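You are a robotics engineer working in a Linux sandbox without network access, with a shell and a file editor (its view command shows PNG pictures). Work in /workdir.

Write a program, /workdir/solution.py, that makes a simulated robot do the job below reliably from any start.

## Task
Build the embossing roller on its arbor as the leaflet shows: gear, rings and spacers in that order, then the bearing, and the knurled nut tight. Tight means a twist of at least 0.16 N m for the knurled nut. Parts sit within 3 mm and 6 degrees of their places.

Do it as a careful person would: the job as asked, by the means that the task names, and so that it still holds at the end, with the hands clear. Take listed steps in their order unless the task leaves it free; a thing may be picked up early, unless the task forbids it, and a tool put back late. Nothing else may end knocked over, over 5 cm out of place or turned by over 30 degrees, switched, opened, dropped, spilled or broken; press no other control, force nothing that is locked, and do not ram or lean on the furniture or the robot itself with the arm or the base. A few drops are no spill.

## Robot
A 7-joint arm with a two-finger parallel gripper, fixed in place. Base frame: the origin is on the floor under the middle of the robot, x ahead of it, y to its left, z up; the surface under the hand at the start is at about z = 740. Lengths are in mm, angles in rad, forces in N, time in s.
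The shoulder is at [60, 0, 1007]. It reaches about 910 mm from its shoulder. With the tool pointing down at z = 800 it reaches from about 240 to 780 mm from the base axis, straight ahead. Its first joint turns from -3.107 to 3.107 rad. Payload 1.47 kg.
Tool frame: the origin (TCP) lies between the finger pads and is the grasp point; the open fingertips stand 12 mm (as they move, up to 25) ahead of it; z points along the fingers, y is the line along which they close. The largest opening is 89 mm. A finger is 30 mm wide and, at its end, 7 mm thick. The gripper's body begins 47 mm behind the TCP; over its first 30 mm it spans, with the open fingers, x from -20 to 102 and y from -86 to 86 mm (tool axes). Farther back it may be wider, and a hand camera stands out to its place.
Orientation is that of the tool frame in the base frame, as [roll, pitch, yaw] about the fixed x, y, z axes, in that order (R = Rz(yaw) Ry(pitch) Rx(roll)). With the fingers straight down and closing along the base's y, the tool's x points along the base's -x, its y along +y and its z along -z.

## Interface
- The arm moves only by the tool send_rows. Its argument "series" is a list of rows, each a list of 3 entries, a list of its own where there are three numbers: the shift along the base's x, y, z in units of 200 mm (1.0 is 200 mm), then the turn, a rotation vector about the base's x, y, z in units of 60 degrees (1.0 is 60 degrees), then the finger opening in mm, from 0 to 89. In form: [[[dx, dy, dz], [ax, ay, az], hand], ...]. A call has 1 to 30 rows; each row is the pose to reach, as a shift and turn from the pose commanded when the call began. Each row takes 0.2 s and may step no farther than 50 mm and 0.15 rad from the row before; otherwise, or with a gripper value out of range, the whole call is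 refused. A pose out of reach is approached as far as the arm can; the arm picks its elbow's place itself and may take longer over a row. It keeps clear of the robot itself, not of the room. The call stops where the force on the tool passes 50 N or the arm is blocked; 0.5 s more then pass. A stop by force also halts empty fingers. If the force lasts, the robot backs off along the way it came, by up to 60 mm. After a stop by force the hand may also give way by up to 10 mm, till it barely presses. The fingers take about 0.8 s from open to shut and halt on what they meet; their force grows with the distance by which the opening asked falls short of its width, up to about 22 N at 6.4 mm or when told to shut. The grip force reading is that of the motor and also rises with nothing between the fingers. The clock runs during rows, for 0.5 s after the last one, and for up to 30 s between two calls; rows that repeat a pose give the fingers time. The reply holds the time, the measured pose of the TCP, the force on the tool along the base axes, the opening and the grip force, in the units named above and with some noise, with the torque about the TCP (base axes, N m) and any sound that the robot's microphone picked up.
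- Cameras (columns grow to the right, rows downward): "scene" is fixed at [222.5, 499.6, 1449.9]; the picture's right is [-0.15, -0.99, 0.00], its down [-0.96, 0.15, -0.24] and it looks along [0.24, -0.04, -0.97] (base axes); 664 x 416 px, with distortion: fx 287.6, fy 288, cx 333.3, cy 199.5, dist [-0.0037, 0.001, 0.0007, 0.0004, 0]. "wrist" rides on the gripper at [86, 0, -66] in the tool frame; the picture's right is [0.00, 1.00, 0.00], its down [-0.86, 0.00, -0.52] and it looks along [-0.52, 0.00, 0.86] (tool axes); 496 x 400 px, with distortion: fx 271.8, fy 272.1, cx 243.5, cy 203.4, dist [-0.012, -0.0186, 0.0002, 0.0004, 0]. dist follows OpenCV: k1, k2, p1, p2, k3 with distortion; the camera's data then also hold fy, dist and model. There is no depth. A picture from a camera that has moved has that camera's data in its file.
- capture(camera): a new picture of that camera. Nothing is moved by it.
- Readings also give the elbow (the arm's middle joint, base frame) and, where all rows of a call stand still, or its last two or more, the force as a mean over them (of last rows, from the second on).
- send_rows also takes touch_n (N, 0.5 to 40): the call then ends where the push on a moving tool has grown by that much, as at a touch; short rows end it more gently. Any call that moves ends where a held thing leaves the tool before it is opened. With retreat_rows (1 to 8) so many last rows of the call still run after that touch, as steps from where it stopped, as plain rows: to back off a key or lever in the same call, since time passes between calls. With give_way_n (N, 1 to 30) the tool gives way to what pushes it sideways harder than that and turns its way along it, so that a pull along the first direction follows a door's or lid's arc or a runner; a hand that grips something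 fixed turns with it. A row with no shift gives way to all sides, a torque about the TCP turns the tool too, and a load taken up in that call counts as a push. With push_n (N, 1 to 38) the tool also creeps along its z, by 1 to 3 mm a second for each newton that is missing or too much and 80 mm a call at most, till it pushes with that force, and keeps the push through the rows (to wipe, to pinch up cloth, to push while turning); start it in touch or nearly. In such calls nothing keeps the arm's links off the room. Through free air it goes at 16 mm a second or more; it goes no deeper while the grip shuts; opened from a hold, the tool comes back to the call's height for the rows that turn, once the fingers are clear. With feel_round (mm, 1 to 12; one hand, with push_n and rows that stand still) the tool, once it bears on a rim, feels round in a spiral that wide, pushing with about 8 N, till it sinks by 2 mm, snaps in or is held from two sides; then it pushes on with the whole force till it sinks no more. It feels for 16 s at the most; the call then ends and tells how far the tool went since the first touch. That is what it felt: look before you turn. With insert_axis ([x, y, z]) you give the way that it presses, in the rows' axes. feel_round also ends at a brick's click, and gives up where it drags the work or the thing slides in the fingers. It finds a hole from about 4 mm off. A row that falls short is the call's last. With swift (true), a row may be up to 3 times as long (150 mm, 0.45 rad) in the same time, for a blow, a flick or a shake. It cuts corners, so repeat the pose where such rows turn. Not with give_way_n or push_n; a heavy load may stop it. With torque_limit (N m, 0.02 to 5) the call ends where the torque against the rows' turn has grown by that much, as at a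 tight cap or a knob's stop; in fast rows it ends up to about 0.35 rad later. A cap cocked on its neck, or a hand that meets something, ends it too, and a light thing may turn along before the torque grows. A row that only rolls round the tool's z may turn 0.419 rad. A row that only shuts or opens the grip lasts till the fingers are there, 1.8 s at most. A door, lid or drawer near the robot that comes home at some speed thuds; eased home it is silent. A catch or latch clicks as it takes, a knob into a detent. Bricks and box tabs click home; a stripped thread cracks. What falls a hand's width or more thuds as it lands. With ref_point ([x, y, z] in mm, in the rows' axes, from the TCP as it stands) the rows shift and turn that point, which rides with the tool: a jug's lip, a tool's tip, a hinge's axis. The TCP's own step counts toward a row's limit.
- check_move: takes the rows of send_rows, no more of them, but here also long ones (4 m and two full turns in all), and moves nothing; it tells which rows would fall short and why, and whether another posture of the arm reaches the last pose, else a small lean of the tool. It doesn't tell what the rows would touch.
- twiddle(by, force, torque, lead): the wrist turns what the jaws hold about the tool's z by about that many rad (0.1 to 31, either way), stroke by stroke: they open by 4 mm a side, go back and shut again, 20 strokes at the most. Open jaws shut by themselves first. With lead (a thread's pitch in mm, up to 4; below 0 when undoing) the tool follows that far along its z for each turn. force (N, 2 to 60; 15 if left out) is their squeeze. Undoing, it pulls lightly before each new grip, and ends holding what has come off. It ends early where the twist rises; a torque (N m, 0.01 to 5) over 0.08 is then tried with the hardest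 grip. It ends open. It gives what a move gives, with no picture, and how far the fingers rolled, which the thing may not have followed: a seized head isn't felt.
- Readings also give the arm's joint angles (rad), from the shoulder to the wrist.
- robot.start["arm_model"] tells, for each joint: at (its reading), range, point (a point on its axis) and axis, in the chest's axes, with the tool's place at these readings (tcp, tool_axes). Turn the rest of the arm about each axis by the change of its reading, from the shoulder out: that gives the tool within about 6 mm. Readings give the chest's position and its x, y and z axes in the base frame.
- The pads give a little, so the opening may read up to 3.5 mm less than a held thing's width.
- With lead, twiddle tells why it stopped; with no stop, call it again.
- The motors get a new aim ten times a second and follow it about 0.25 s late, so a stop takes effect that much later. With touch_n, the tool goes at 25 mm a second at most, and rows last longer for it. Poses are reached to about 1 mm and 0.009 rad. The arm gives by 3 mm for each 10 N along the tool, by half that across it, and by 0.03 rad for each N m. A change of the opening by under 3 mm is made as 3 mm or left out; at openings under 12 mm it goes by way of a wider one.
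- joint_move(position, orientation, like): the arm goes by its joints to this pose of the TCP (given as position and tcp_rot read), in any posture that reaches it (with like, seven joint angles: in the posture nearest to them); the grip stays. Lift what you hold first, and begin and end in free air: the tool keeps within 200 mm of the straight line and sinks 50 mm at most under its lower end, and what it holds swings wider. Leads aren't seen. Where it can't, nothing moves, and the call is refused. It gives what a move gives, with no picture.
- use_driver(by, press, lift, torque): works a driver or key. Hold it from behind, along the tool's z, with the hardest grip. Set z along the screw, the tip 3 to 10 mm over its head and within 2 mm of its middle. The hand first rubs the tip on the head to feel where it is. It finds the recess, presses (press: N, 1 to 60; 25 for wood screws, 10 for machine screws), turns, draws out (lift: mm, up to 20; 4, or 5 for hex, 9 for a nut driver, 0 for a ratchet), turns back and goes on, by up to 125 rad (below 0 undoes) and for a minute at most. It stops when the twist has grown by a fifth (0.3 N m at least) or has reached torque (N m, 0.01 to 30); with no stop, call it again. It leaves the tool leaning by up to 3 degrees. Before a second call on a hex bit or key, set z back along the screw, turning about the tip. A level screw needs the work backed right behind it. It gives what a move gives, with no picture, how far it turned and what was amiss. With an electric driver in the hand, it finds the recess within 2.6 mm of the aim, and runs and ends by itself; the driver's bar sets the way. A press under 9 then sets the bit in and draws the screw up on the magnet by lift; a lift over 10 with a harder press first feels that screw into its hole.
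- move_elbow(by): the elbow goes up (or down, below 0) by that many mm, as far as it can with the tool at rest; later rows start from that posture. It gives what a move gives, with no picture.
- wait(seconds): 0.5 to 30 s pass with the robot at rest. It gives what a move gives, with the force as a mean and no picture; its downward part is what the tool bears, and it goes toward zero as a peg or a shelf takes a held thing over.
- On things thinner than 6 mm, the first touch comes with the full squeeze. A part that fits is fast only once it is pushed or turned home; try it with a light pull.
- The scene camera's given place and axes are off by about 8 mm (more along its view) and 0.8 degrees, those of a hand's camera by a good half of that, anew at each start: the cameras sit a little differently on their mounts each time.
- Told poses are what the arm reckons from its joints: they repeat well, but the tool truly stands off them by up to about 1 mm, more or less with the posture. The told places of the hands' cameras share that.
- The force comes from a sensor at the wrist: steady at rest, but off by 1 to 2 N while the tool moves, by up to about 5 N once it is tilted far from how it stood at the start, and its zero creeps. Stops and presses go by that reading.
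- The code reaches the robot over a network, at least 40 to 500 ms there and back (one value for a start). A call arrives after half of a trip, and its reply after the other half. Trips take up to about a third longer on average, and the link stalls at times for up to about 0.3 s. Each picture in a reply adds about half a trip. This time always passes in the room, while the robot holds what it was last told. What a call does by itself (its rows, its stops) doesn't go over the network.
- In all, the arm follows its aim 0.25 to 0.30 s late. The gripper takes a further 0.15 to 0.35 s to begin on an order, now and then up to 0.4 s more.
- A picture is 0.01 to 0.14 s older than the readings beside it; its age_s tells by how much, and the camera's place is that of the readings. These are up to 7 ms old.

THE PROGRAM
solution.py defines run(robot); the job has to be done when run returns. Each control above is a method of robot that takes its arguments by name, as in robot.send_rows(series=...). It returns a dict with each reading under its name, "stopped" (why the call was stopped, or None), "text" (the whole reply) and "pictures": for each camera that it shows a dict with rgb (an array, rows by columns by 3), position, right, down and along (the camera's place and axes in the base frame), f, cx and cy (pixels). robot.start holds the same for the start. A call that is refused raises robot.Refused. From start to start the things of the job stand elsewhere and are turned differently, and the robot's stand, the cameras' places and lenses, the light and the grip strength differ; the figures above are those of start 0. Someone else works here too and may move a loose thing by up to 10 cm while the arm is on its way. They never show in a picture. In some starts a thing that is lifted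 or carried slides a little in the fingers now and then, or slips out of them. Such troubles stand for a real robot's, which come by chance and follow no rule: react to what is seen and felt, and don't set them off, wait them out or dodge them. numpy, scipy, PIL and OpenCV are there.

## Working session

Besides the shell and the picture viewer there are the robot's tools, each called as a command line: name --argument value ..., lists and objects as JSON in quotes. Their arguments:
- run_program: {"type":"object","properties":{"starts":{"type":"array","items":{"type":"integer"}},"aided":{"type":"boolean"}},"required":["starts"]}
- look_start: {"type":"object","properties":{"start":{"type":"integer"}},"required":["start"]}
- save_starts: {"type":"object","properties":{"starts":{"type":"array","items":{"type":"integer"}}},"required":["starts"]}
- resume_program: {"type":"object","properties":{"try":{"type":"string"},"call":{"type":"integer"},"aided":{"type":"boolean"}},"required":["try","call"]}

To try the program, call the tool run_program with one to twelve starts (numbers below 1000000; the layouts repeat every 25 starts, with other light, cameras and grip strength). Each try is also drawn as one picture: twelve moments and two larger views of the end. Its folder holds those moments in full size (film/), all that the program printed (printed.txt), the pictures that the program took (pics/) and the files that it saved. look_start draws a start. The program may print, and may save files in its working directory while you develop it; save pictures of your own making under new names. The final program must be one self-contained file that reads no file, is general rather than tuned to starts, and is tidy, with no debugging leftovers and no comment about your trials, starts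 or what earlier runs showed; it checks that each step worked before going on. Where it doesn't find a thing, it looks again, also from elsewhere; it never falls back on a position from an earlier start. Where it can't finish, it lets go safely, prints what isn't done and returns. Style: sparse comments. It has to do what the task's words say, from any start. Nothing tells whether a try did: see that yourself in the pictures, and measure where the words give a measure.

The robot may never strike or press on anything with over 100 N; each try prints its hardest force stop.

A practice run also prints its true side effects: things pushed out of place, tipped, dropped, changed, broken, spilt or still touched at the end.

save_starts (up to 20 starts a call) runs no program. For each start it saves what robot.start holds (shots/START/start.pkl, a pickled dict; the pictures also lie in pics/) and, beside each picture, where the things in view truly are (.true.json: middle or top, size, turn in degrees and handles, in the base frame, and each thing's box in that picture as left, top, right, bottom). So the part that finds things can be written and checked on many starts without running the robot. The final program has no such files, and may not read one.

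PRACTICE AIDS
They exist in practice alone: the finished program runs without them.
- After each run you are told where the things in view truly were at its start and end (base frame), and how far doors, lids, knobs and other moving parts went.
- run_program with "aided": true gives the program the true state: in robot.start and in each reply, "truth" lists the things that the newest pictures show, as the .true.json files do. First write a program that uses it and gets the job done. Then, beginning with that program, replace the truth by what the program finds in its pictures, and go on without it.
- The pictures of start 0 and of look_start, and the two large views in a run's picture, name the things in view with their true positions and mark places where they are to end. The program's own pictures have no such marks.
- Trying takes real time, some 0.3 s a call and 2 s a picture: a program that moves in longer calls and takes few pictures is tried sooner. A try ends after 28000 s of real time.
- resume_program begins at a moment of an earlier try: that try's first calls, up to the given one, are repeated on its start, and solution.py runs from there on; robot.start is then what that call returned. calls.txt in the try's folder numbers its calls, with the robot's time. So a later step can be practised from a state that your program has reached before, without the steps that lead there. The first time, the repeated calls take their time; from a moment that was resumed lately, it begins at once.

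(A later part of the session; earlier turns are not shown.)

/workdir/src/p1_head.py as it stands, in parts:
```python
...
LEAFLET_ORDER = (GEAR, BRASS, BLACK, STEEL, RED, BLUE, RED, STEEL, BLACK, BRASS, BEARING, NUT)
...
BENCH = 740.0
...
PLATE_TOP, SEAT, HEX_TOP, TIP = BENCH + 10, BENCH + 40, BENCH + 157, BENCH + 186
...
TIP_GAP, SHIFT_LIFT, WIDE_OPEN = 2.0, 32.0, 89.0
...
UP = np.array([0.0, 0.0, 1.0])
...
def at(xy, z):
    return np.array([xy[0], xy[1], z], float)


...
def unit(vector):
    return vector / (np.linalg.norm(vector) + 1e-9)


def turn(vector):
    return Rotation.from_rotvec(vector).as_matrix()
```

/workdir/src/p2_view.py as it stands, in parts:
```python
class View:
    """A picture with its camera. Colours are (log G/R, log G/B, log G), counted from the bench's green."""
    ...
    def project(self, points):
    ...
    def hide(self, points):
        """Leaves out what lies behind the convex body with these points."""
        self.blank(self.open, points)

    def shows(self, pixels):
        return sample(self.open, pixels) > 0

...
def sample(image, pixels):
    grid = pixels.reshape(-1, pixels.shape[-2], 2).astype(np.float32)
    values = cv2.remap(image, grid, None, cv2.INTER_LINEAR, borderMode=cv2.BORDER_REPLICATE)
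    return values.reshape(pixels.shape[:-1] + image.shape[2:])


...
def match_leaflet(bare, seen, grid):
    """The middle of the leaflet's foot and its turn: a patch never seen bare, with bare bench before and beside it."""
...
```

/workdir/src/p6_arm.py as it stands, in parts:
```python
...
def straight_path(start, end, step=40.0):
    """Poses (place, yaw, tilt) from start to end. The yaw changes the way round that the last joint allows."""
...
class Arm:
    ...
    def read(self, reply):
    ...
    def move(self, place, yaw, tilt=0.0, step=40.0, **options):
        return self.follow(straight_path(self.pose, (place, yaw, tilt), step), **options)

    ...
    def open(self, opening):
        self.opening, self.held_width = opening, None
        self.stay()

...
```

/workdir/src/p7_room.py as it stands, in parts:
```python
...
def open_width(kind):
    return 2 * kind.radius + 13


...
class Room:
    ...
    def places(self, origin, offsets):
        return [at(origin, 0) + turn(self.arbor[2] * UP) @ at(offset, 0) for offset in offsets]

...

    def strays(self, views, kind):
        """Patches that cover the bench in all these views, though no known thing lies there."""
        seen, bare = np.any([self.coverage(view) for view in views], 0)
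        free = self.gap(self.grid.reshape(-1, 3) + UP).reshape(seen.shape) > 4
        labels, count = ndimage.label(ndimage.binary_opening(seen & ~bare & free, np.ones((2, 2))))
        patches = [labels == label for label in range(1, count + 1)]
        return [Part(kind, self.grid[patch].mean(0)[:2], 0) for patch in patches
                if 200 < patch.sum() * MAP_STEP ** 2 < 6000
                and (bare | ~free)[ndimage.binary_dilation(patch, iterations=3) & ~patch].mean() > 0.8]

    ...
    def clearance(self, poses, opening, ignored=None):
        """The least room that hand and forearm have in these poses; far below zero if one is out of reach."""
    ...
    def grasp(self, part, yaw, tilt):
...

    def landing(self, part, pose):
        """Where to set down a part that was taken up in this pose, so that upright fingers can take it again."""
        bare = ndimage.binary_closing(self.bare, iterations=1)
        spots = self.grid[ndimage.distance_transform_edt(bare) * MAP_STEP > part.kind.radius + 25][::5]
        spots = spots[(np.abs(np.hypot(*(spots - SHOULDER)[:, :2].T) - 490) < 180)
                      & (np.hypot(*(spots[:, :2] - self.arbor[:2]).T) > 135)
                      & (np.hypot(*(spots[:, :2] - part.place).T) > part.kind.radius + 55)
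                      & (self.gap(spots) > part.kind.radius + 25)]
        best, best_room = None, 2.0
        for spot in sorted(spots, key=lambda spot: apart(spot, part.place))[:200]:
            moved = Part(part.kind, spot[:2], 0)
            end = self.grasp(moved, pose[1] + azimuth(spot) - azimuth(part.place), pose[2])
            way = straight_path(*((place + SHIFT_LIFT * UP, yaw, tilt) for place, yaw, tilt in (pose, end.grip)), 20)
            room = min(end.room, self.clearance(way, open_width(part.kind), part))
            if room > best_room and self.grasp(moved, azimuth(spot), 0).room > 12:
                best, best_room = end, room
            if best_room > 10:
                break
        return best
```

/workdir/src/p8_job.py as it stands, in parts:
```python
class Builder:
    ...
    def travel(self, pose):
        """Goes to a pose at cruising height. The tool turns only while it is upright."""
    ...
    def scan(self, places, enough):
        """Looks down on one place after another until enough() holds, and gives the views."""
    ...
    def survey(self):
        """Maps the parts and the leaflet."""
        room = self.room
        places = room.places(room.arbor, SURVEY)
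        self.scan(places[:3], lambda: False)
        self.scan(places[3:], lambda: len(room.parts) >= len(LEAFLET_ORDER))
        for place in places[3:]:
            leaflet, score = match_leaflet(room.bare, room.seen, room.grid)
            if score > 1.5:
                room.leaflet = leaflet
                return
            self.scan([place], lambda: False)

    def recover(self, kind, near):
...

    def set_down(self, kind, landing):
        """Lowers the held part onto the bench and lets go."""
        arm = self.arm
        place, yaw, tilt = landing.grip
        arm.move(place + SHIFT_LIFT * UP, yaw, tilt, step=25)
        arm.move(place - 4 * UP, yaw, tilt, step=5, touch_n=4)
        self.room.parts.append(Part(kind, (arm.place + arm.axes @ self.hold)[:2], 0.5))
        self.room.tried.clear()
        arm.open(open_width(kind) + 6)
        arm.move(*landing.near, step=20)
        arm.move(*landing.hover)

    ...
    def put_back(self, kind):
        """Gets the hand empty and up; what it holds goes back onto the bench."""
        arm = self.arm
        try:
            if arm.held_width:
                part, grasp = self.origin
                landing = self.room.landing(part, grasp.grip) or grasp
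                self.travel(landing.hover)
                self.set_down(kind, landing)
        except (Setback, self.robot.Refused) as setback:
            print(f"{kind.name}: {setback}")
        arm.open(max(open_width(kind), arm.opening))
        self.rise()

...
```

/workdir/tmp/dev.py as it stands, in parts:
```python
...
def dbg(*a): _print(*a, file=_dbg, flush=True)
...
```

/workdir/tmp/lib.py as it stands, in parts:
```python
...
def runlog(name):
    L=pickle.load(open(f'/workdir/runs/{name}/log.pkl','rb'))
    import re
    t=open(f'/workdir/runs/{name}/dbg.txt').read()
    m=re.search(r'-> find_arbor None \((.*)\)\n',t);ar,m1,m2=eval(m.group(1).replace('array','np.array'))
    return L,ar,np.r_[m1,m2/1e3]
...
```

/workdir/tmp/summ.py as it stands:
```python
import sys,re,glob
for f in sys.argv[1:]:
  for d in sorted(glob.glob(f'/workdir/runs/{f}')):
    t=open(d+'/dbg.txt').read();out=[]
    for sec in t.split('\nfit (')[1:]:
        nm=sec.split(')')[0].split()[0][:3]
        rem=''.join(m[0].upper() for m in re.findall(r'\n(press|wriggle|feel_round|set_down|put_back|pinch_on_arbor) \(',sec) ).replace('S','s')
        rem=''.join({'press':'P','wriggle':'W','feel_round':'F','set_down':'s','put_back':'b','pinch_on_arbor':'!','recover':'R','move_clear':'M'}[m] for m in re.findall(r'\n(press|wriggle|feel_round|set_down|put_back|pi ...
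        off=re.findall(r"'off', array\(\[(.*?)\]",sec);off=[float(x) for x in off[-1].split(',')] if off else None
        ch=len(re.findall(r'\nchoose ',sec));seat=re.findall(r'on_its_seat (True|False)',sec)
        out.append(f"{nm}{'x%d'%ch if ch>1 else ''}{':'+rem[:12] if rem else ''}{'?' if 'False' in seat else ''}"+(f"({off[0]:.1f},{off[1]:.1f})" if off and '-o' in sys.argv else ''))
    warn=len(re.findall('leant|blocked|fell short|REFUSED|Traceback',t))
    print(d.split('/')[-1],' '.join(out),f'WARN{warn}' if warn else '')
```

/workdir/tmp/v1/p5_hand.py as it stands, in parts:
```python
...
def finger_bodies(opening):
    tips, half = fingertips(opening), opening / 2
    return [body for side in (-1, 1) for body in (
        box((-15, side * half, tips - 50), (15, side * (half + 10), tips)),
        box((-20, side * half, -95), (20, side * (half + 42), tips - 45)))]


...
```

run_program --starts '[100,102,104,105,108,110,112,114,117,119,120,123]'

```text
start 100: the program ran to its end; ended at 588 s after 309 calls; force stops 0; side effects: none; picture: runs/015_start100/film.png
truly, at the start (base frame, mm): drive gear middle [503.0, 169.0, 746.0], turned 95.0 degrees; brass dot ring middle [45.0, 440.0, 747.0], turned -132.0 degrees; black spacer middle [415.0, 250.0, 744.0], turned 131.0 degrees; steel quilting ring middle [497.0, 491.0, 747.0], turned -142.0 degrees; red spacer middle [217.0, 426.0, 744.0], turned 76.0 degrees; blued wave ring middle [22.0, 589.0, 747.0], turned 164.0 degrees; red spacer middle [534.0, 401.0, 744.0], turned 145.0 degrees; steel quilting ring middle [357.0, 579.0, 747.0], turned -4.0 degrees; black spacer middle [156.0, 521.0, 744.0], turned 145.0 degrees; brass dot ring middle [401.0, 387.0, 747.0],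 turned -55.0 degrees; ball bearing middle [341.0, 320.0, 745.0], turned 119.0 degrees; knurled nut middle [206.0, 563.0, 747.0], turned 39.0 degrees
truly, at the end (base frame, mm): drive gear middle [325.0, 467.0, 786.0], turned 135.0 degrees; brass dot ring middle [325.0, 466.0, 891.0], turned -165.0 degrees; steel quilting ring middle [325.0, 466.0, 868.0], turned -105.0 degrees; blued wave ring middle [326.0, 467.0, 845.0], turned 135.0 degrees; steel quilting ring middle [325.0, 467.0, 822.0], turned 75.0 degrees; brass dot ring middle [325.0, 467.0, 799.0], turned 14.0 degrees; ball bearing middle [326.0, 467.0, 903.0], turned 150.0 degrees; knurled nut middle [325.0, 467.0, 916.0], turned 11.0 degrees
black spacer: it slipped out of the fingers
blued wave ring: it slipped out of the fingers
ball bearing: it slipped out of the fingers
The roller is built and its nut is tight.

start 102: the program ran to its end; ended at 718 s after 317 calls; force stops 0; side effects: none; picture: runs/015_start102/film.png
truly, at the start (base frame, mm): drive gear middle [572.0, 239.0, 746.0], turned 83.0 degrees; brass dot ring middle [378.0, 480.0, 747.0], turned -95.0 degrees; black spacer middle [425.0, 171.0, 744.0], turned -165.0 degrees; steel quilting ring middle [325.0, 214.0, 747.0], turned -131.0 degrees; red spacer middle [582.0, 452.0, 744.0], turned -7.0 degrees; blued wave ring middle [563.0, 628.0, 747.0], turned 42.0 degrees; red spacer middle [582.0, 136.0, 744.0], turned 12.0 degrees; steel quilting ring middle [463.0, 484.0, 747.0], turned 85.0 degrees; black spacer middle [355.0, 310.0, 744.0], turned -64.0 degrees; brass dot ring middle [483.0, -38.0, 747.0], turned -170.0 degrees; ball bearing middle [291.0, 395.0, 745.0], turned 179.0 degrees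; knurled nut middle [673.0, 229.0, 747.0], turned -69.0 degrees
truly, at the end (base frame, mm): drive gear middle [460.0, 350.0, 786.0], turned 90.0 degrees; brass dot ring middle [460.0, 350.0, 799.0], turned -90.0 degrees; steel quilting ring middle [460.0, 350.0, 868.0], turned -151.0 degrees; blued wave ring middle [460.0, 350.0, 845.0], turned 30.0 degrees; steel quilting ring middle [460.0, 350.0, 822.0], turned 89.0 degrees; brass dot ring middle [460.0, 350.0, 891.0], turned -151.0 degrees; ball bearing middle [460.0, 350.0, 903.0], turned 160.0 degrees; knurled nut middle [460.0, 350.0, 916.0], turned -47.0 degrees; leaflet middle [772.0, 533.0, 873.0], turned -81.0 degrees
black spacer: it slipped out of the fingers
black spacer: it has slid in the fingers
The roller is built and its nut is tight.

start 104: the program ran to its end; ended at 648 s after 325 calls; force stops 0; side effects: none; picture: runs/015_start104/film.png
truly, at the start (base frame, mm): drive gear middle [483.0, -115.0, 746.0], turned -94.0 degrees; brass dot ring middle [556.0, 266.0, 747.0], turned -17.0 degrees; black spacer middle [323.0, 310.0, 744.0], turned -76.0 degrees; steel quilting ring middle [537.0, 134.0, 747.0], turned -108.0 degrees; red spacer middle [395.0, 381.0, 744.0], turned 70.0 degrees; blued wave ring middle [531.0, 686.0, 747.0], turned 21.0 degrees; red spacer middle [265.0, 196.0, 744.0], turned -121.0 degrees; steel quilting ring middle [523.0, 385.0, 747.0], turned -134.0 degrees; black spacer middle [415.0, 525.0, 744.0], turned 54.0 degrees; brass dot ring middle [394.0, 16.0, 747.0], turned -163.0 degrees; ball bearing middle [347.0, 545.0, 745.0], turned 108.0 degrees; knurled nut middle [278.0, 33.0, 747.0], turned 81.0 degrees
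truly, at the end (base frame, mm): drive gear middle [460.0, 250.0, 786.0], turned -30.0 degrees; brass dot ring middle [460.0, 250.0, 799.0], turned 30.0 degrees; steel quilting ring middle [460.0, 250.0, 822.0], turned -90.0 degrees; blued wave ring middle [460.0, 250.0, 845.0], turned 30.0 degrees; steel quilting ring middle [460.0, 250.0, 868.0], turned -150.0 degrees; brass dot ring middle [460.0, 250.0, 891.0], turned -150.0 degrees; ball bearing middle [460.0, 250.0, 903.0], turned 78.0 degrees; knurled nut middle [460.0, 250.0, 916.0], turned 112.0 degrees; leaflet middle [796.0, 439.0, 873.0], turned -94.0 degrees
brass dot ring: it slipped out of the fingers
red spacer: it slipped out of the fingers
The roller is built and its nut is tight.

start 105: the program ran to its end; ended at 675 s after 290 calls; force stops 0; side effects: none; picture: runs/015_start105/film.png
truly, at the start (base frame, mm): drive gear middle [632.0, 13.0, 746.0], turned 103.0 degrees; brass dot ring middle [348.0, 462.0, 747.0], turned 43.0 degrees; black spacer middle [378.0, 376.0, 744.0], turned -141.0 degrees; steel quilting ring middle [348.0, -36.0, 747.0], turned 126.0 degrees; red spacer middle [356.0, 257.0, 744.0], turned -171.0 degrees; blued wave ring middle [515.0, 491.0, 747.0], turned -164.0 degrees; red spacer middle [482.0, 96.0, 744.0], turned 10.0 degrees; steel quilting ring middle [509.0, 397.0, 747.0], turned 54.0 degrees; black spacer middle [479.0, 619.0, 744.0], turned 91.0 degrees; brass dot ring middle [231.0, 199.0, 747.0], turned 20.0 degrees; ball bearing middle [608.0, 222.0, 745.0], turned -135.0 degrees; knurled nut middle [439.0, 194.0, 747.0], turned -3.0 degrees
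truly, at the end (base frame, mm): drive gear middle [460.0, 300.0, 786.0], turned 151.0 degrees; brass dot ring middle [460.0, 300.0, 799.0], turned 30.0 degrees; steel quilting ring middle [460.0, 300.0, 868.0], turned 151.0 degrees; blued wave ring middle [460.0, 300.0, 845.0], turned -150.0 degrees; steel quilting ring middle [460.0, 300.0, 822.0], turned 30.0 degrees; brass dot ring middle [460.0, 300.0, 891.0], turned 30.0 degrees; ball bearing middle [460.0, 300.0, 903.0], turned -114.0 degrees; knurled nut middle [460.0, 300.0, 916.0], turned 98.0 degrees; leaflet middle [777.0, 519.0, 873.0], turned -88.0 degrees
The roller is built and its nut is tight.

start 108: the program ran to its end; ended at 649 s after 329 calls; force stops 0; side effects: none; picture: runs/015_start108/film.png
truly, at the start (base frame, mm): drive gear middle [462.0, 436.0, 746.0], turned 32.0 degrees; brass dot ring middle [556.0, 549.0, 747.0], turned 82.0 degrees; black spacer middle [518.0, 129.0, 744.0], turned -88.0 degrees; steel quilting ring middle [506.0, 225.0, 747.0], turned 44.0 degrees; red spacer middle [491.0, 708.0, 744.0], turned 101.0 degrees; blued wave ring middle [421.0, 584.0, 747.0], turned 47.0 degrees; red spacer middle [385.0, 46.0, 744.0], turned 9.0 degrees; steel quilting ring middle [659.0, 499.0, 747.0], turned 60.0 degrees; black spacer middle [674.0, 335.0, 744.0], turned 76.0 degrees; brass dot ring middle [661.0, 198.0, 747.0], turned 70.0 degrees; ball bearing middle [386.0, 357.0, 745.0], turned -43.0 degrees; knurled nut middle [605.0, -67.0, 747.0], turned -24.0 degrees
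truly, at the end (base frame, mm): drive gear middle [560.0, 350.0, 786.0], turned 30.0 degrees; brass dot ring middle [560.0, 350.0, 891.0], turned 91.0 degrees; steel quilting ring middle [560.0, 350.0, 822.0], turned 30.0 degrees; blued wave ring middle [560.0, 350.0, 845.0], turned 32.0 degrees; steel quilting ring middle [560.0, 350.0, 868.0], turned 29.0 degrees; brass dot ring middle [559.0, 350.0, 799.0], turned 90.0 degrees; ball bearing middle [560.0, 351.0, 903.0], turned -56.0 degrees; knurled nut middle [560.0, 350.0, 916.0], turned 18.0 degrees; leaflet middle [862.0, 561.0, 873.0], turned -79.0 degrees
steel quilting ring: there is no room to move it to
steel quilting ring: there is no room to move it to
steel quilting ring: it slipped out of the fingers
The roller is built and its nut is tight.

start 110: the program ran to its end; ended at 540 s after 277 calls; force stops 0; side effects: none; picture: runs/015_start110/film.png
truly, at the start (base frame, mm): drive gear middle [584.0, 0.0, 746.0], turned -57.0 degrees; brass dot ring middle [536.0, 633.0, 747.0], turned -69.0 degrees; black spacer middle [341.0, 261.0, 744.0], turned 125.0 degrees; steel quilting ring middle [440.0, -4.0, 747.0], turned 46.0 degrees; red spacer middle [421.0, 536.0, 744.0], turned -179.0 degrees; blued wave ring middle [524.0, 490.0, 747.0], turned -52.0 degrees; red spacer middle [676.0, 148.0, 744.0], turned 23.0 degrees; steel quilting ring middle [614.0, 321.0, 747.0], turned 67.0 degrees; black spacer middle [398.0, 438.0, 744.0], turned -14.0 degrees; brass dot ring middle [351.0, 162.0, 747.0], turned -82.0 degrees; ball bearing middle [490.0, 147.0, 745.0], turned 25.0 degrees; knurled nut middle [585.0, 166.0, 747.0], turned 80.0 degrees
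truly, at the end (base frame, mm): drive gear middle [510.0, 300.0, 786.0], turned -29.0 degrees; brass dot ring middle [510.0, 301.0, 891.0], turned -90.0 degrees; black spacer middle [510.0, 300.0, 810.0], turned 91.0 degrees; steel quilting ring middle [510.0, 300.0, 868.0], turned 89.0 degrees; red spacer middle [510.0, 300.0, 856.0], turned 149.0 degrees; blued wave ring middle [510.0, 300.0, 845.0], turned -91.0 degrees; red spacer middle [510.0, 300.0, 833.0], turned 29.0 degrees; steel quilting ring middle [510.0, 300.0, 822.0], turned 28.0 degrees; black spacer middle [510.0, 300.0, 879.0], turned -31.0 degrees; brass dot ring middle [510.0, 301.0, 799.0], turned -90.0 degrees; ball bearing middle [510.0, 301.0, 903.0], turned 39.0 degrees; knurled nut middle [510.0, 300.0, 916.0], turned 95.0 degrees; leaflet middle [803.0, 468.0, 873.0], turned -90.0 degrees
The roller is built and its nut is tight.

start 112: the program ran to its end; ended at 614 s after 308 calls; force stops 0; side effects: none; picture: runs/015_start112/film.png
truly, at the start (base frame, mm): drive gear middle [443.0, 201.0, 746.0], turned 162.0 degrees; brass dot ring middle [344.0, 722.0, 747.0], turned 152.0 degrees; black spacer middle [548.0, 92.0, 744.0], turned -97.0 degrees; steel quilting ring middle [512.0, 305.0, 747.0], turned -145.0 degrees; red spacer middle [275.0, 616.0, 744.0], turned 123.0 degrees; blued wave ring middle [442.0, 603.0, 747.0], turned 108.0 degrees; red spacer middle [289.0, 388.0, 744.0], turned -77.0 degrees; steel quilting ring middle [355.0, 299.0, 747.0], turned -136.0 degrees; black spacer middle [547.0, 472.0, 744.0], turned -6.0 degrees; brass dot ring middle [316.0, 528.0, 747.0], turned -144.0 degrees; ball bearing middle [570.0, 673.0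, 745.0], turned -54.0 degrees; knurled nut middle [691.0, 292.0, 747.0], turned -134.0 degrees
truly, at the end (base frame, mm): drive gear middle [460.0, 400.0, 786.0], turned 150.0 degrees; brass dot ring middle [460.0, 400.0, 891.0], turned 150.0 degrees; black spacer middle [460.0, 400.0, 879.0], turned -89.0 degrees; steel quilting ring middle [460.0, 400.0, 822.0], turned 150.0 degrees; red spacer middle [460.0, 400.0, 856.0], turned 90.0 degrees; blued wave ring middle [460.0, 400.0, 845.0], turned 90.0 degrees; red spacer middle [460.0, 400.0, 833.0], turned -90.0 degrees; steel quilting ring middle [460.0, 400.0, 868.0], turned -150.0 degrees; black spacer middle [460.0, 400.0, 810.0], turned -30.0 degrees; brass dot ring middle [460.0, 400.0, 799.0], turned -150.0 degrees; ball bearing middle [460.0, 400.0, 903.0], turned -61.0 degrees; knurled nut middle [460.0, 400.0, 916.0], turned -109.0 degrees; leaflet middle [752.0, 651.0, 873.0], turned -99.0 degrees
The roller is built and its nut is tight.

start 114: the program ran to its end; ended at 582 s after 293 calls; force stops 0; side effects: none; picture: runs/015_start114/film.png
truly, at the start (base frame, mm): drive gear middle [559.0, 55.0, 746.0], turned -3.0 degrees; brass dot ring middle [236.0, 376.0, 747.0], turned -131.0 degrees; black spacer middle [375.0, 315.0, 744.0], turned 127.0 degrees; steel quilting ring middle [509.0, 179.0, 747.0], turned -72.0 degrees; red spacer middle [284.0, 295.0, 744.0], turned -124.0 degrees; blued wave ring middle [335.0, 413.0, 747.0], turned 42.0 degrees; red spacer middle [592.0, 331.0, 744.0], turned -173.0 degrees; steel quilting ring middle [245.0, 701.0, 747.0], turned 142.0 degrees; black spacer middle [373.0, 497.0, 744.0], turned 87.0 degrees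; brass dot ring middle [443.0, 443.0, 747.0], turned -62.0 degrees; ball bearing middle [559.0, 246.0, 745.0], turned -12.0 degrees; knurled nut middle [338.0, 236.0, 747.0], turned -68.0 degrees
truly, at the end (base frame, mm): drive gear middle [467.0, 325.0, 786.0], turned 15.0 degrees; brass dot ring middle [467.0, 325.0, 891.0], turned -162.0 degrees; steel quilting ring middle [467.0, 325.0, 822.0], turned -46.0 degrees; blued wave ring middle [467.0, 326.0, 845.0], turned 15.0 degrees; steel quilting ring middle [466.0, 325.0, 868.0], turned 75.0 degrees; brass dot ring middle [467.0, 325.0, 799.0], turned -105.0 degrees; ball bearing middle [467.0, 326.0, 903.0], turned 0.0 degrees; knurled nut middle [467.0, 325.0, 916.0], turned -78.0 degrees
The roller is built and its nut is tight.

start 117: the program ran to its end; ended at 676 s after 292 calls; force stops 0; side effects: none; picture: runs/015_start117/film.png
truly, at the start (base frame, mm): drive gear middle [575.0, 320.0, 746.0], turned 42.0 degrees; brass dot ring middle [543.0, 701.0, 747.0], turned -80.0 degrees; black spacer middle [455.0, 577.0, 744.0], turned -50.0 degrees; steel quilting ring middle [469.0, 50.0, 747.0], turned 131.0 degrees; red spacer middle [296.0, 430.0, 744.0], turned -172.0 degrees; blued wave ring middle [349.0, 644.0, 747.0], turned 139.0 degrees; red spacer middle [487.0, 320.0, 744.0], turned -45.0 degrees; steel quilting ring middle [553.0, 445.0, 747.0], turned -108.0 degrees; black spacer middle [353.0, 770.0, 744.0], turned 72.0 degrees; brass dot ring middle [434.0, 187.0, 747.0], turned -59.0 degrees; ball bearing middle [322.0, 324.0, 745.0], turned 170.0 degrees; knurled nut middle [368.0, 419.0, 747.0], turned 96.0 degrees
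truly, at the end (base frame, mm): drive gear middle [460.0, 450.0, 786.0], turned 91.0 degrees; brass dot ring middle [460.0, 450.0, 891.0], turned -90.0 degrees; steel quilting ring middle [460.0, 451.0, 868.0], turned 150.0 degrees; blued wave ring middle [460.0, 450.0, 845.0], turned 150.0 degrees; steel quilting ring middle [460.0, 450.0, 822.0], turned -90.0 degrees; brass dot ring middle [460.0, 450.0, 799.0], turned -30.0 degrees; ball bearing middle [460.0, 451.0, 903.0], turned 168.0 degrees; knurled nut middle [460.0, 450.0, 916.0], turned -14.0 degrees; leaflet middle [781.0, 612.0, 873.0], turned -98.0 degrees
The roller is built and its nut is tight.

start 119: the program ran to its end; ended at 692 s after 367 calls; force stops 0; side effects: none; picture: runs/015_start119/film.png
truly, at the start (base frame, mm): drive gear middle [636.0, 171.0, 746.0], turned 41.0 degrees; brass dot ring middle [639.0, 620.0, 747.0], turned -145.0 degrees; black spacer middle [634.0, 280.0, 744.0], turned 56.0 degrees; steel quilting ring middle [539.0, -31.0, 747.0], turned -22.0 degrees; red spacer middle [343.0, 509.0, 744.0], turned 87.0 degrees; blued wave ring middle [461.0, 495.0, 747.0], turned -9.0 degrees; red spacer middle [610.0, 406.0, 744.0], turned -149.0 degrees; steel quilting ring middle [415.0, 230.0, 747.0], turned 122.0 degrees; black spacer middle [387.0, 349.0, 744.0], turned 56.0 degrees; brass dot ring middle [352.0, 74.0, 747.0], turned 60.0 degrees; ball bearing middle [445.0, 736.0, 745.0], turned 153.0 degrees; knurled nut middle [701.0, 370.0, 747.0], turned 88.0 degrees
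truly, at the end (base frame, mm): drive gear middle [510.0, 350.0, 786.0], turned 90.0 degrees; brass dot ring middle [509.0, 350.0, 799.0], turned -150.0 degrees; black spacer middle [510.0, 350.0, 879.0], turned 90.0 degrees; steel quilting ring middle [510.0, 350.0, 868.0], turned 30.0 degrees; red spacer middle [510.0, 350.0, 856.0], turned 90.0 degrees; blued wave ring middle [510.0, 350.0, 845.0], turned -30.0 degrees; steel quilting ring middle [510.0, 351.0, 822.0], turned 150.0 degrees; black spacer middle [509.0, 350.0, 810.0], turned 30.0 degrees; brass dot ring middle [510.0, 350.0, 891.0], turned 90.0 degrees; ball bearing middle [510.0, 350.0, 903.0], turned 129.0 degrees; knurled nut middle [510.0, 350.0, 916.0], turned 96.0 degrees; leaflet middle [858.0, 505.0, 873.0], turned -89.0 degrees
red spacer: it slipped out of the fingers
steel quilting ring: it slipped out of the fingers
The roller is built and its nut is tight.

start 120: the program ran to its end; ended at 623 s after 287 calls; force stops 0; side effects: none; picture: runs/015_start120/film.png
truly, at the start (base frame, mm): drive gear middle [500.0, 207.0, 746.0], turned 81.0 degrees; brass dot ring middle [68.0, 610.0, 747.0], turned 149.0 degrees; black spacer middle [251.0, 474.0, 744.0], turned 154.0 degrees; steel quilting ring middle [534.0, 449.0, 747.0], turned -160.0 degrees; red spacer middle [387.0, 346.0, 744.0], turned -120.0 degrees; blued wave ring middle [173.0, 725.0, 747.0], turned 169.0 degrees; red spacer middle [646.0, 349.0, 744.0], turned 7.0 degrees; steel quilting ring middle [387.0, 608.0, 747.0], turned 49.0 degrees; black spacer middle [5.0, 675.0, 744.0], turned 117.0 degrees; brass dot ring middle [526.0, 311.0, 747.0], turned -155.0 degrees; ball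 bearing middle [138.0, 522.0, 745.0], turned -112.0 degrees; knurled nut middle [280.0, 369.0, 747.0], turned 69.0 degrees
truly, at the end (base frame, mm): drive gear middle [326.0, 538.0, 786.0], turned 135.0 degrees; brass dot ring middle [326.0, 537.0, 799.0], turned 135.0 degrees; steel quilting ring middle [326.0, 537.0, 868.0], turned -165.0 degrees; blued wave ring middle [325.0, 537.0, 845.0], turned 135.0 degrees; steel quilting ring middle [325.0, 538.0, 822.0], turned 15.0 degrees; brass dot ring middle [326.0, 537.0, 891.0], turned -105.0 degrees; ball bearing middle [325.0, 538.0, 903.0], turned -130.0 degrees; knurled nut middle [325.0, 537.0, 916.0], turned 76.0 degrees; leaflet middle [425.0, 850.0, 873.0], turned -40.0 degrees
The roller is built and its nut is tight.

start 123: the program ran to its end; ended at 701 s after 347 calls; force stops 0; side effects: none; picture: runs/015_start123/film.png
truly, at the start (base frame, mm): drive gear middle [437.0, 442.0, 746.0], turned -13.0 degrees; brass dot ring middle [578.0, 456.0, 747.0], turned 163.0 degrees; black spacer middle [482.0, 227.0, 744.0], turned -170.0 degrees; steel quilting ring middle [624.0, 197.0, 747.0], turned -101.0 degrees; red spacer middle [589.0, 543.0, 744.0], turned -13.0 degrees; blued wave ring middle [686.0, 598.0, 747.0], turned -10.0 degrees; red spacer middle [690.0, 291.0, 744.0], turned 22.0 degrees; steel quilting ring middle [524.0, 681.0, 747.0], turned 23.0 degrees; black spacer middle [676.0, 506.0, 744.0], turned 39.0 degrees; brass dot ring middle [582.0, 61.0, 747.0], turned 168.0 degrees; ball bearing middle [463.0, 295.0, 745.0], turned -59.0 degrees; knurled nut middle [423.0, 78.0, 747.0], turned -128.0 degrees
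truly, at the end (base frame, mm): drive gear middle [560.0, 300.0, 786.0], turned -30.0 degrees; brass dot ring middle [560.0, 300.0, 799.0], turned 150.0 degrees; steel quilting ring middle [560.0, 300.0, 822.0], turned -30.0 degrees; red spacer middle [560.0, 300.0, 856.0], turned -30.0 degrees; blued wave ring middle [560.0, 300.0, 845.0], turned -30.0 degrees; steel quilting ring middle [560.0, 300.0, 868.0], turned 31.0 degrees; brass dot ring middle [560.0, 300.0, 891.0], turned -150.0 degrees; ball bearing middle [560.0, 300.0, 903.0], turned -174.0 degrees; knurled nut middle [560.0, 300.0, 916.0], turned -109.0 degrees; leaflet middle [854.0, 497.0, 873.0], turned -87.0 degrees
steel quilting ring: it slipped out of the fingers
The roller is built and its nut is tight.
```

```bash
cd /workdir; python tmp/summ.py '015_*'; grep -E 'leant|blocked|fell short|REFUSED' runs/015_*/dbg.txt | sed 's/ \+/ /g' | cut -c1-250; grep -E -- '-> survey' runs/015_*/dbg.txt | cut -c1-82; grep -E -B7 -A3 'no room' runs/015_start108/dbg.txt | sed 's/ \+/ /g' | cut -c1-170; grep -A5 '^tighten' runs/015_start100/dbg.txt | sed 's/ \+/ /g' | cut -c1-520
```

```text
015_start100 dri bra:W blax2:bR ste red blux2:bR red ste:W bla bra balx2:bR knu:W 
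015_start102 dri:W bra blax2:bRW ste red blux2:s red:W ste:W blax2:bsW bra bal knu 
015_start104 dri:W brax2:bRW bla:W ste:W redx2:bR blux2:s red:W ste bla:W brax2:W bal knu 
015_start105 dri:W bra:W bla:W ste:W red blu red:W ste:W blax2:sW bra:W bal knu 
015_start108 dri bra:W bla ste red blu redx2:s stex6:bMbMsbR bla brax2:s bal knu 
015_start110 dri bra:W bla:W ste red:W blu red ste:W bla brax2:s bal knu 
015_start112 dri bra:W bla ste:W red blux2:sW red ste bla brax2:s balx2:s knu:W 
015_start114 dri:W bra bla ste red:W blu:W red:WF stex2:sW bla bra:WF bal knu:W 
015_start117 dri bra:W bla ste red:W blu red ste blax2:sW brax2:s bal knu:W 
015_start119 dri:W brax2:s bla ste red blu redx3:b!RsW? stex2:bR bla bra balx2:s knux2:s 
015_start120 dri bra bla:W ste red:WF blux2:sW red:WFW ste bla bra:W bal knu:W 
015_start123 dri:W bra bla:W ste red:W blux3:sW redx2:s stex3:sbRW blax2:s bra bal knu 
runs/015_start100/dbg.txt: -> survey None (array([145.1 , 803.51,   5.27]), 12, '(
runs/015_start102/dbg.txt: -> survey None (array([675.09, 517.79,   4.89]), 12, '(
runs/015_start104/dbg.txt: -> survey None (array([700.19, 447.35,   4.64]), 12, '(
runs/015_start105/dbg.txt: -> survey None (array([682.77, 516.05,   4.75]), 12, '(
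runs/015_start108/dbg.txt: -> survey None (array([764.07, 535.43,   4.99]), 12, '(
runs/015_start110/dbg.txt: -> survey None (array([708.57, 461.47,   4.75]), 12, '(
runs/015_start112/dbg.txt: -> survey None (array([657.64, 664.78,   4.54]), 12, '(
runs/015_start114/dbg.txt: -> survey None (array([437.61, 643.21,   5.59]), 12, '(
runs/015_start117/dbg.txt: -> survey None (array([688.59, 624.64,   4.57]), 12, '(
runs/015_start119/dbg.txt: -> survey None (array([762.54, 488.77,   4.75]), 12, '(
runs/015_start120/dbg.txt: -> survey None (array([367.18, 771.39,   5.62]), 12, '(
runs/015_start123/dbg.txt: -> survey None (array([756.92, 492.24,   4.82]), 12, '(
 -> choose (steel quilting ring@[652.4 399.6]/0.87 G([653. 400. 767.] sw-0.60 tilt0.2 room3)) 
approach (steel quilting ring@[652.4 399.6]/0.87 G([653. 400. 767.] sw-0.60 tilt0.2 room3))
 186 send_ 14 t268 [636.5 400.2 966.9] [-0.01 0.19] F [-0.3, -0.2, -0.5] w 68.9 q [-0.07 -0.07 1.23] 
 187 capture 44
 188 send_ 17 {'touch_n': 6} t275 [654. 400.4 804.3] [-0. 0.2] F [-0.1, -0.1, -0.1] w 68.9 q [-0.07 -0.08 0.88] 
 189 capture 45
 -> approach view 
!! steel quilting ring: there is no room to move it to
put_back (steel quilting ring)
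 190 send_ 1 t280 [653.6 400.3 804. ] [-0. 0.2] F [-0.3, -0.2, -0.7] w 68.9 q [-0.07 -0.08 0.88] 
 191 send_ 3 t282 [653.2 400. 843.1] [-0. 0.2] F [-0.4, -0.1, -0.7] w 68.9 q [-0.07 -0.08 0.95] 
 192 send_ 4 t283 [645.1 395. 966.2] [-0. 0.2] F [-0.4, -0.2, -0.3] w 68.9 q [-0.07 -0.08 1.22] 
choose (steel quilting ring [560.07 349.43 1.55])
 -> choose (steel quilting ring@[652.9 399.3]/1.54 G([653. 400. 767.] sw0.40 tilt0.2 room3)) 
move_clear (steel quilting ring@[652.9 399.3]/1.54 G([653. 400. 767.] sw0.40 tilt0.2 room3))
!! steel quilting ring: there is no room to move it to
put_back (steel quilting ring)
 193 send_ 1 t289 [645.2 394.9 966.2] [-0. 0.2] F [-0.4, -0.3, -0.3] w 68.9 q [-0.07 -0.08 1.22] 
choose (steel quilting ring [560.07 349.43 1.55])
tighten ()
 301 twidd 0 {'by': 31, 'force': 15, 'torque': 0.25, 'lead': 1.5} t472 [325.9 467.3 942.1] [-1.75 0. ] F [0.1, 0.0, -0.6] w 54.0 q [ 0.13 -0.02 1.1 ] ['fingers rolled: 18.5', 'strokes: 7']
 302 twidd 0 {'by': 31, 'force': 15, 'torque': 0.25, 'lead': 1.5} t536 [325.3 467.4 939.5] [-1.57 -0.01] F [0.0, 0.3, -0.1] w 54.0 q [ 0.19 -0.05 1.07] ['fingers rolled: 15.533', 'strokes: 6']
 303 twidd 0 {'by': 31, 'force': 15, 'torque': 0.25, 'lead': 1.5} t571 [325.6 467. 939.4] [1.08 0.01] F [0.2, -0.1, -0.1] w 54.0 q [ 0.48 -0.13 1.07] ['fingers rolled: 3.194', 'strokes: 4', 'stopped: the twist at the wrist rose to the torque asked for']
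 304 twidd 0 {'by': 1, 'force': 15, 'torque': 0.25, 'lead': 1.5} t584 [325.6 467.2 939.6] [0.99 0.01] F [0.3, 0.1, -0.1] w 54.0 q [ 0.47 -0.13 1.07] ['fingers rolled: 0.017', 'strokes: 2', 'stopped: the twist at the wrist rose to the torque asked for']
 305 send_ 1 t585 [325.6 467.2 939.6] [0.99 0.01] F [0.2, -0.1, 0.2] w 54.0 q [ 0.47 -0.13 1.07] 
```

View /workdir/runs/015_start108/film.png

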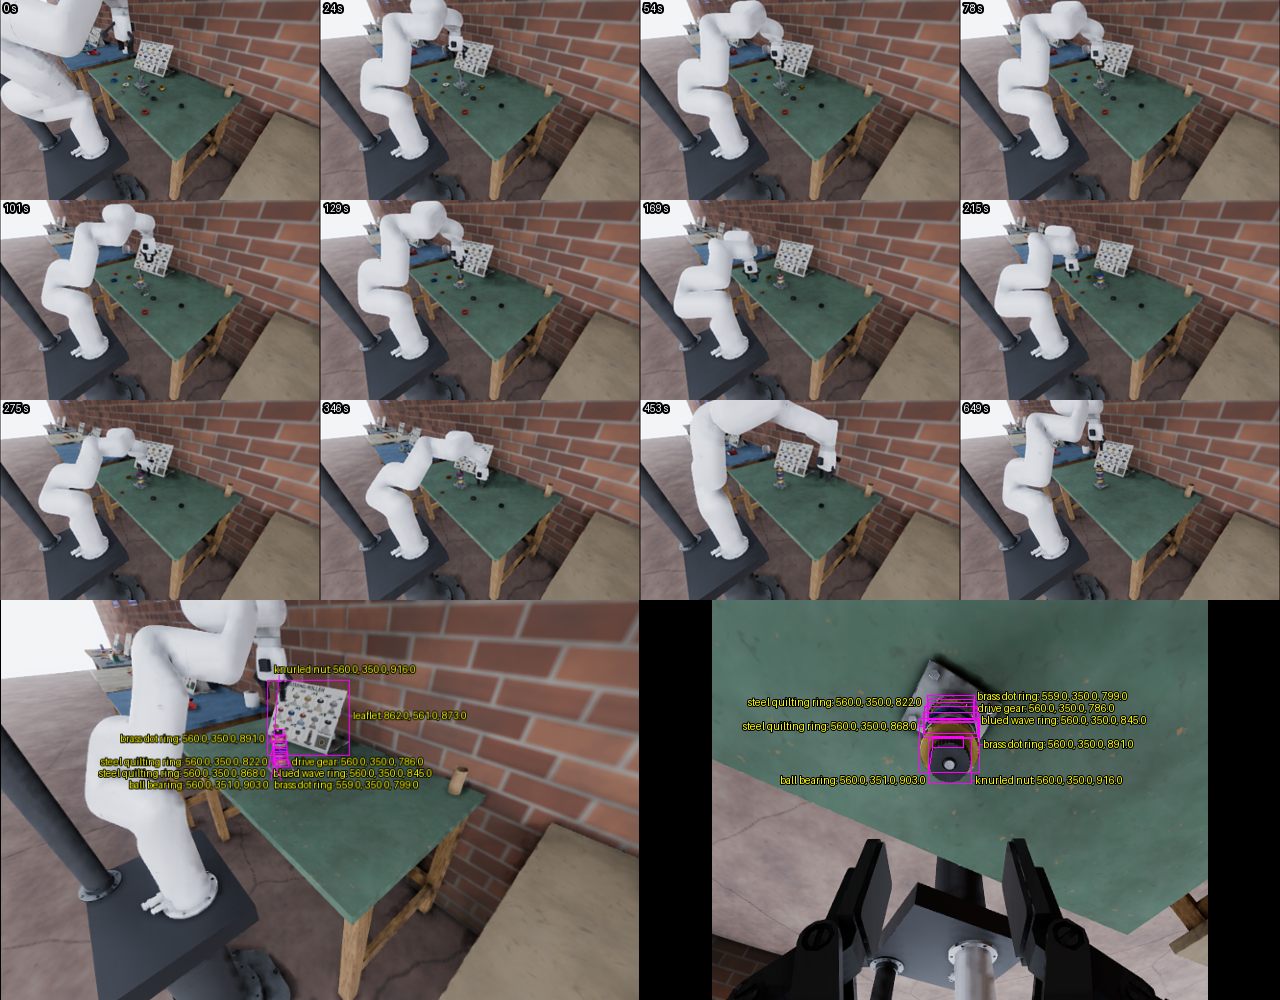

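```bash
cd /workdir && cat > tmp/t15.py <<'E'
import sys,os,re;sys.path.insert(0,'/workdir/tmp')
from lib import *
ims=[]
for run in ['015_start%d'%k for k in (102,105,108,114,120,123)]+['013_start%d'%k for k in (13,21,24)]:
    L,ar,mount=runlog(run);t=open(f'/workdir/runs/{run}/dbg.txt').read()
    lf=np.array(eval(re.search(r'-> survey None \(array\((\[.*?\])\)',t).group(1)))
    u,w=np.meshgrid(np.linspace(-215,215,500),np.linspace(1.02,0,350))
    P=np.dstack([u,135*w,265*w])@turn(lf[2]*UP).T+at(lf,BENCH)
    best=np.zeros(u.shape);im=np.zeros(u.shape+(3,),np.float32);n=turn(lf[2]*UP)@unit(np.array([0,-265,135.]))
    for _,pic,_,rep in L[1:]:
        v=View(pic,mount);pl=np.array(rep['position']);ax=Rotation.from_euler('xyz',rep['tcp_rot']).as_matrix()
        for b in finger_bodies(rep['width']): v.hide(b@ax.T+pl)
        px=v.project(P);d=v.place-P;q=(d@n)/np.linalg.norm(d,axis=-1)**2*v.shows(px)
        m=q>best*1.3;im[m]=sample(pic['rgb'].astype(np.float32),px)[m];best[m]=q[m]
    ims.append(im.astype(np.uint8))
cv2.imwrite('/workdir/tmp/a.png',np.vstack([np.hstack(ims[i:i+3]) for i in range(0,9,3)])[...,::-1])
E
python tmp/t15.py
```

```text
(no output)
```

View /workdir/tmp/a.png

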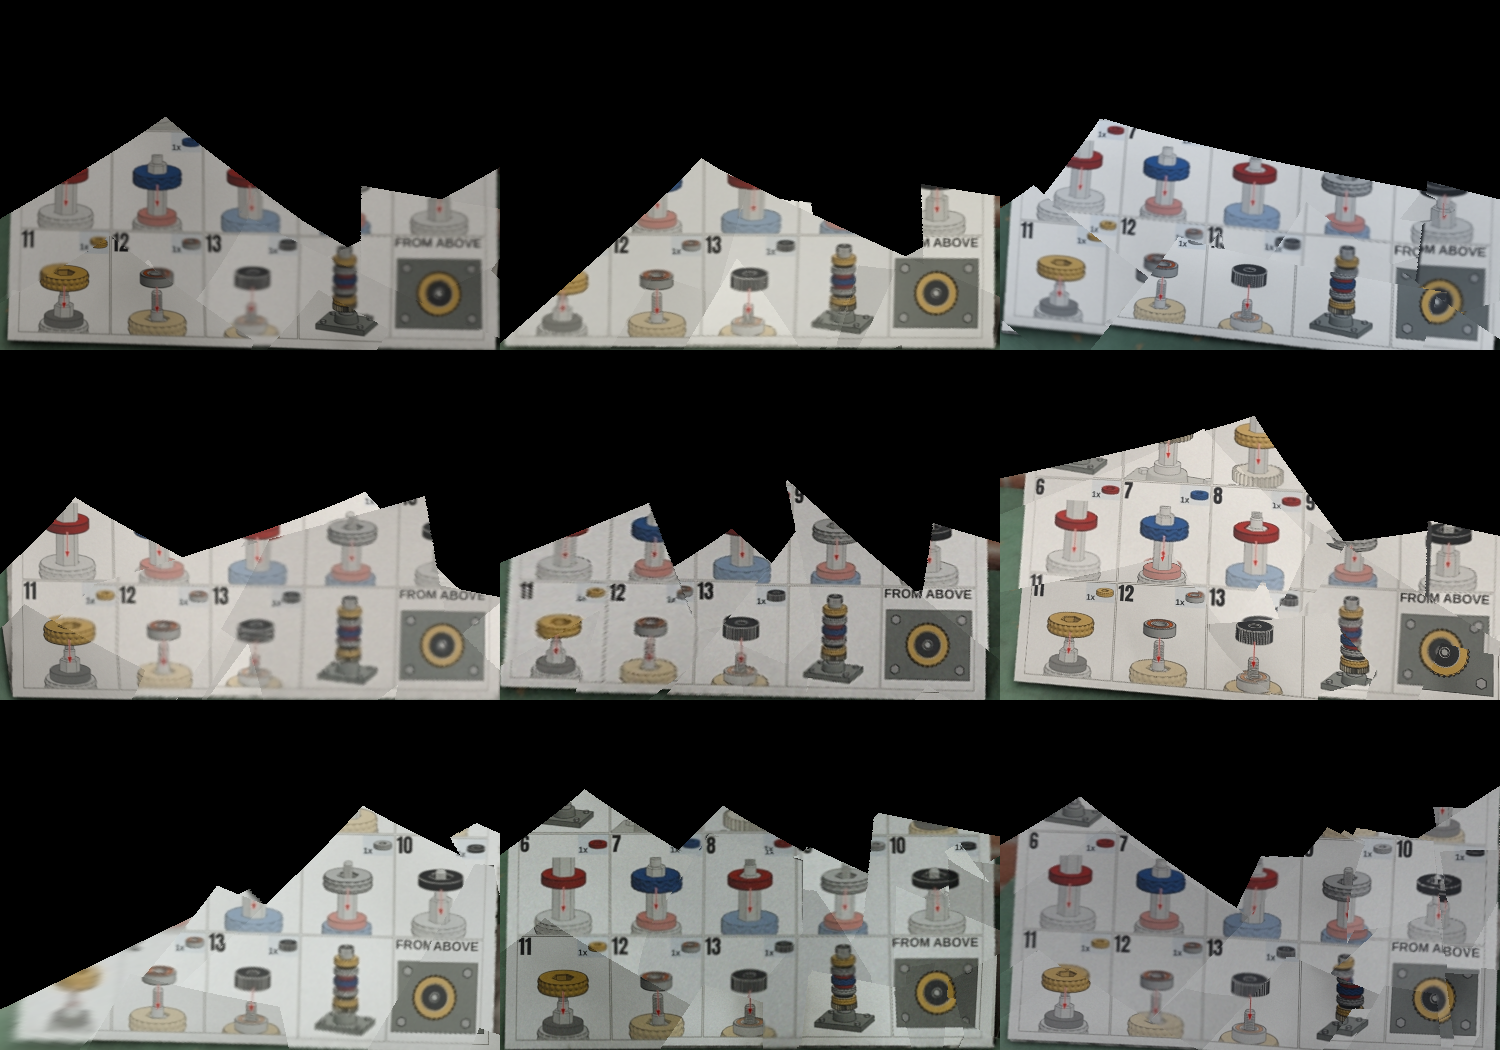

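```bash
cd /workdir && cp -r src tmp/v2 && python - <<'E'
def sub(f,a,b):
    t=open(f).read();assert t.count(a)==1,(f,a,t.count(a));open(f,'w').write(t.replace(a,b))
f='src/p7_room.py'
sub(f,'''    def strays(self''','''    def find_leaflet(self):
        leaflet, score = match_leaflet(self.bare, self.seen, self.grid)
        if score > 1.5:
            self.leaflet = leaflet
        return score > 1.5

    def strays(self''')
sub(f,'''            way = straight_path(*((place + SHIFT_LIFT * UP, yaw, tilt) for place, yaw, tilt in (pose, end.grip)), 20)
            room = min(end.room, self.clearance(way, open_width(part.kind), part))
''','''            room = min(end.room, max(self.room_on_low_way(part, pose, end.grip), 3))
''')
sub(f,'''    def landing(self''','''    def room_on_low_way(self, part, *ends):
        way = straight_path(*((place + SHIFT_LIFT * UP, yaw, tilt) for place, yaw, tilt in ends), 20)
        return self.clearance(way, open_width(part.kind), part)

    def landing(self''')
f='src/p8_job.py'
sub(f,'''        for place in places[3:]:
            leaflet, score = match_leaflet(room.bare, room.seen, room.grid)
            if score > 1.5:
                room.leaflet = leaflet
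                return
            self.scan([place], lambda: False)
''','')
sub(f,'''lambda: len(room.parts) >= len(LEAFLET_ORDER))''','''lambda: len(room.parts) >= len(LEAFLET_ORDER) and room.find_leaflet())''')
sub(f,'''        self.room.tried.clear()
        for _ in range(12):''','''        self.room.tried.clear()
        self.room.find_leaflet()
        for _ in range(12):''')
sub(f,'''    def set_down(self, kind, landing):
        """Lowers the held part onto the bench and lets go."""
        arm = self.arm
        place, yaw, tilt = landing.grip
''','''    def set_down(self, kind, landing):
        """Takes the held part to a landing, over whatever lies between, lowers it onto the bench and lets go."""
        arm, (part, grasp) = self.arm, self.origin
        if arm.place[2] > HEX_TOP:
            self.travel(landing.hover)
        elif self.room.room_on_low_way(part, grasp.grip, landing.grip) < 2:
            arm.move(*grasp.hover)
            self.travel(landing.hover)
        place, yaw, tilt = landing.grip
''')
sub(f,'''                landing = self.room.landing(part, grasp.grip) or grasp
                self.travel(landing.hover)
                self.set_down(kind, landing)
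''','''                self.set_down(kind, self.room.landing(part, grasp.grip) or grasp)
''')
E
cat src/p*.py | awk 'length>120{print NR": "length}' | wc -l; cat src/p*.py > tmp/all.py; python -m pyflakes tmp/all.py 2>&1 | head; python -m pycodestyle --max-line-length=120 tmp/all.py 2>&1 | head -30; awk 'length>120{print FILENAME":"FNR": "$0}' src/p*.py
```

```text
5
python3.13: No module named pyflakes
python3.13: No module named pycodestyle
src/p7_room.py:44:         view.blank(view.colour, box((*-PLATE, BENCH), (*PLATE, PLATE_TOP)) @ turn(self.arbor[2] * UP).T + at(self.arbor, 0))
src/p7_room.py:93:         columns += [(part.place, part.kind.radius, BENCH + part.kind.height) for part in self.parts if part is not ignored]
src/p7_room.py:139:             cost += 4 * sum(apart(place, grasp.grip[0]) < 15 and abs(wrap(yaw - grasp.grip[1])) + abs(lean - tilt) < 0.25
src/p8_job.py:22:             while distance > 450 and not plain_posture(on_bearing(arm.place, distance + 20, z), azimuth(arm.place), arm.tilt):
src/p8_job.py:115:             choice = room.choice(other for other in room.strays(views + [view], kind) if apart(other.place, stray.place) < 25)
```

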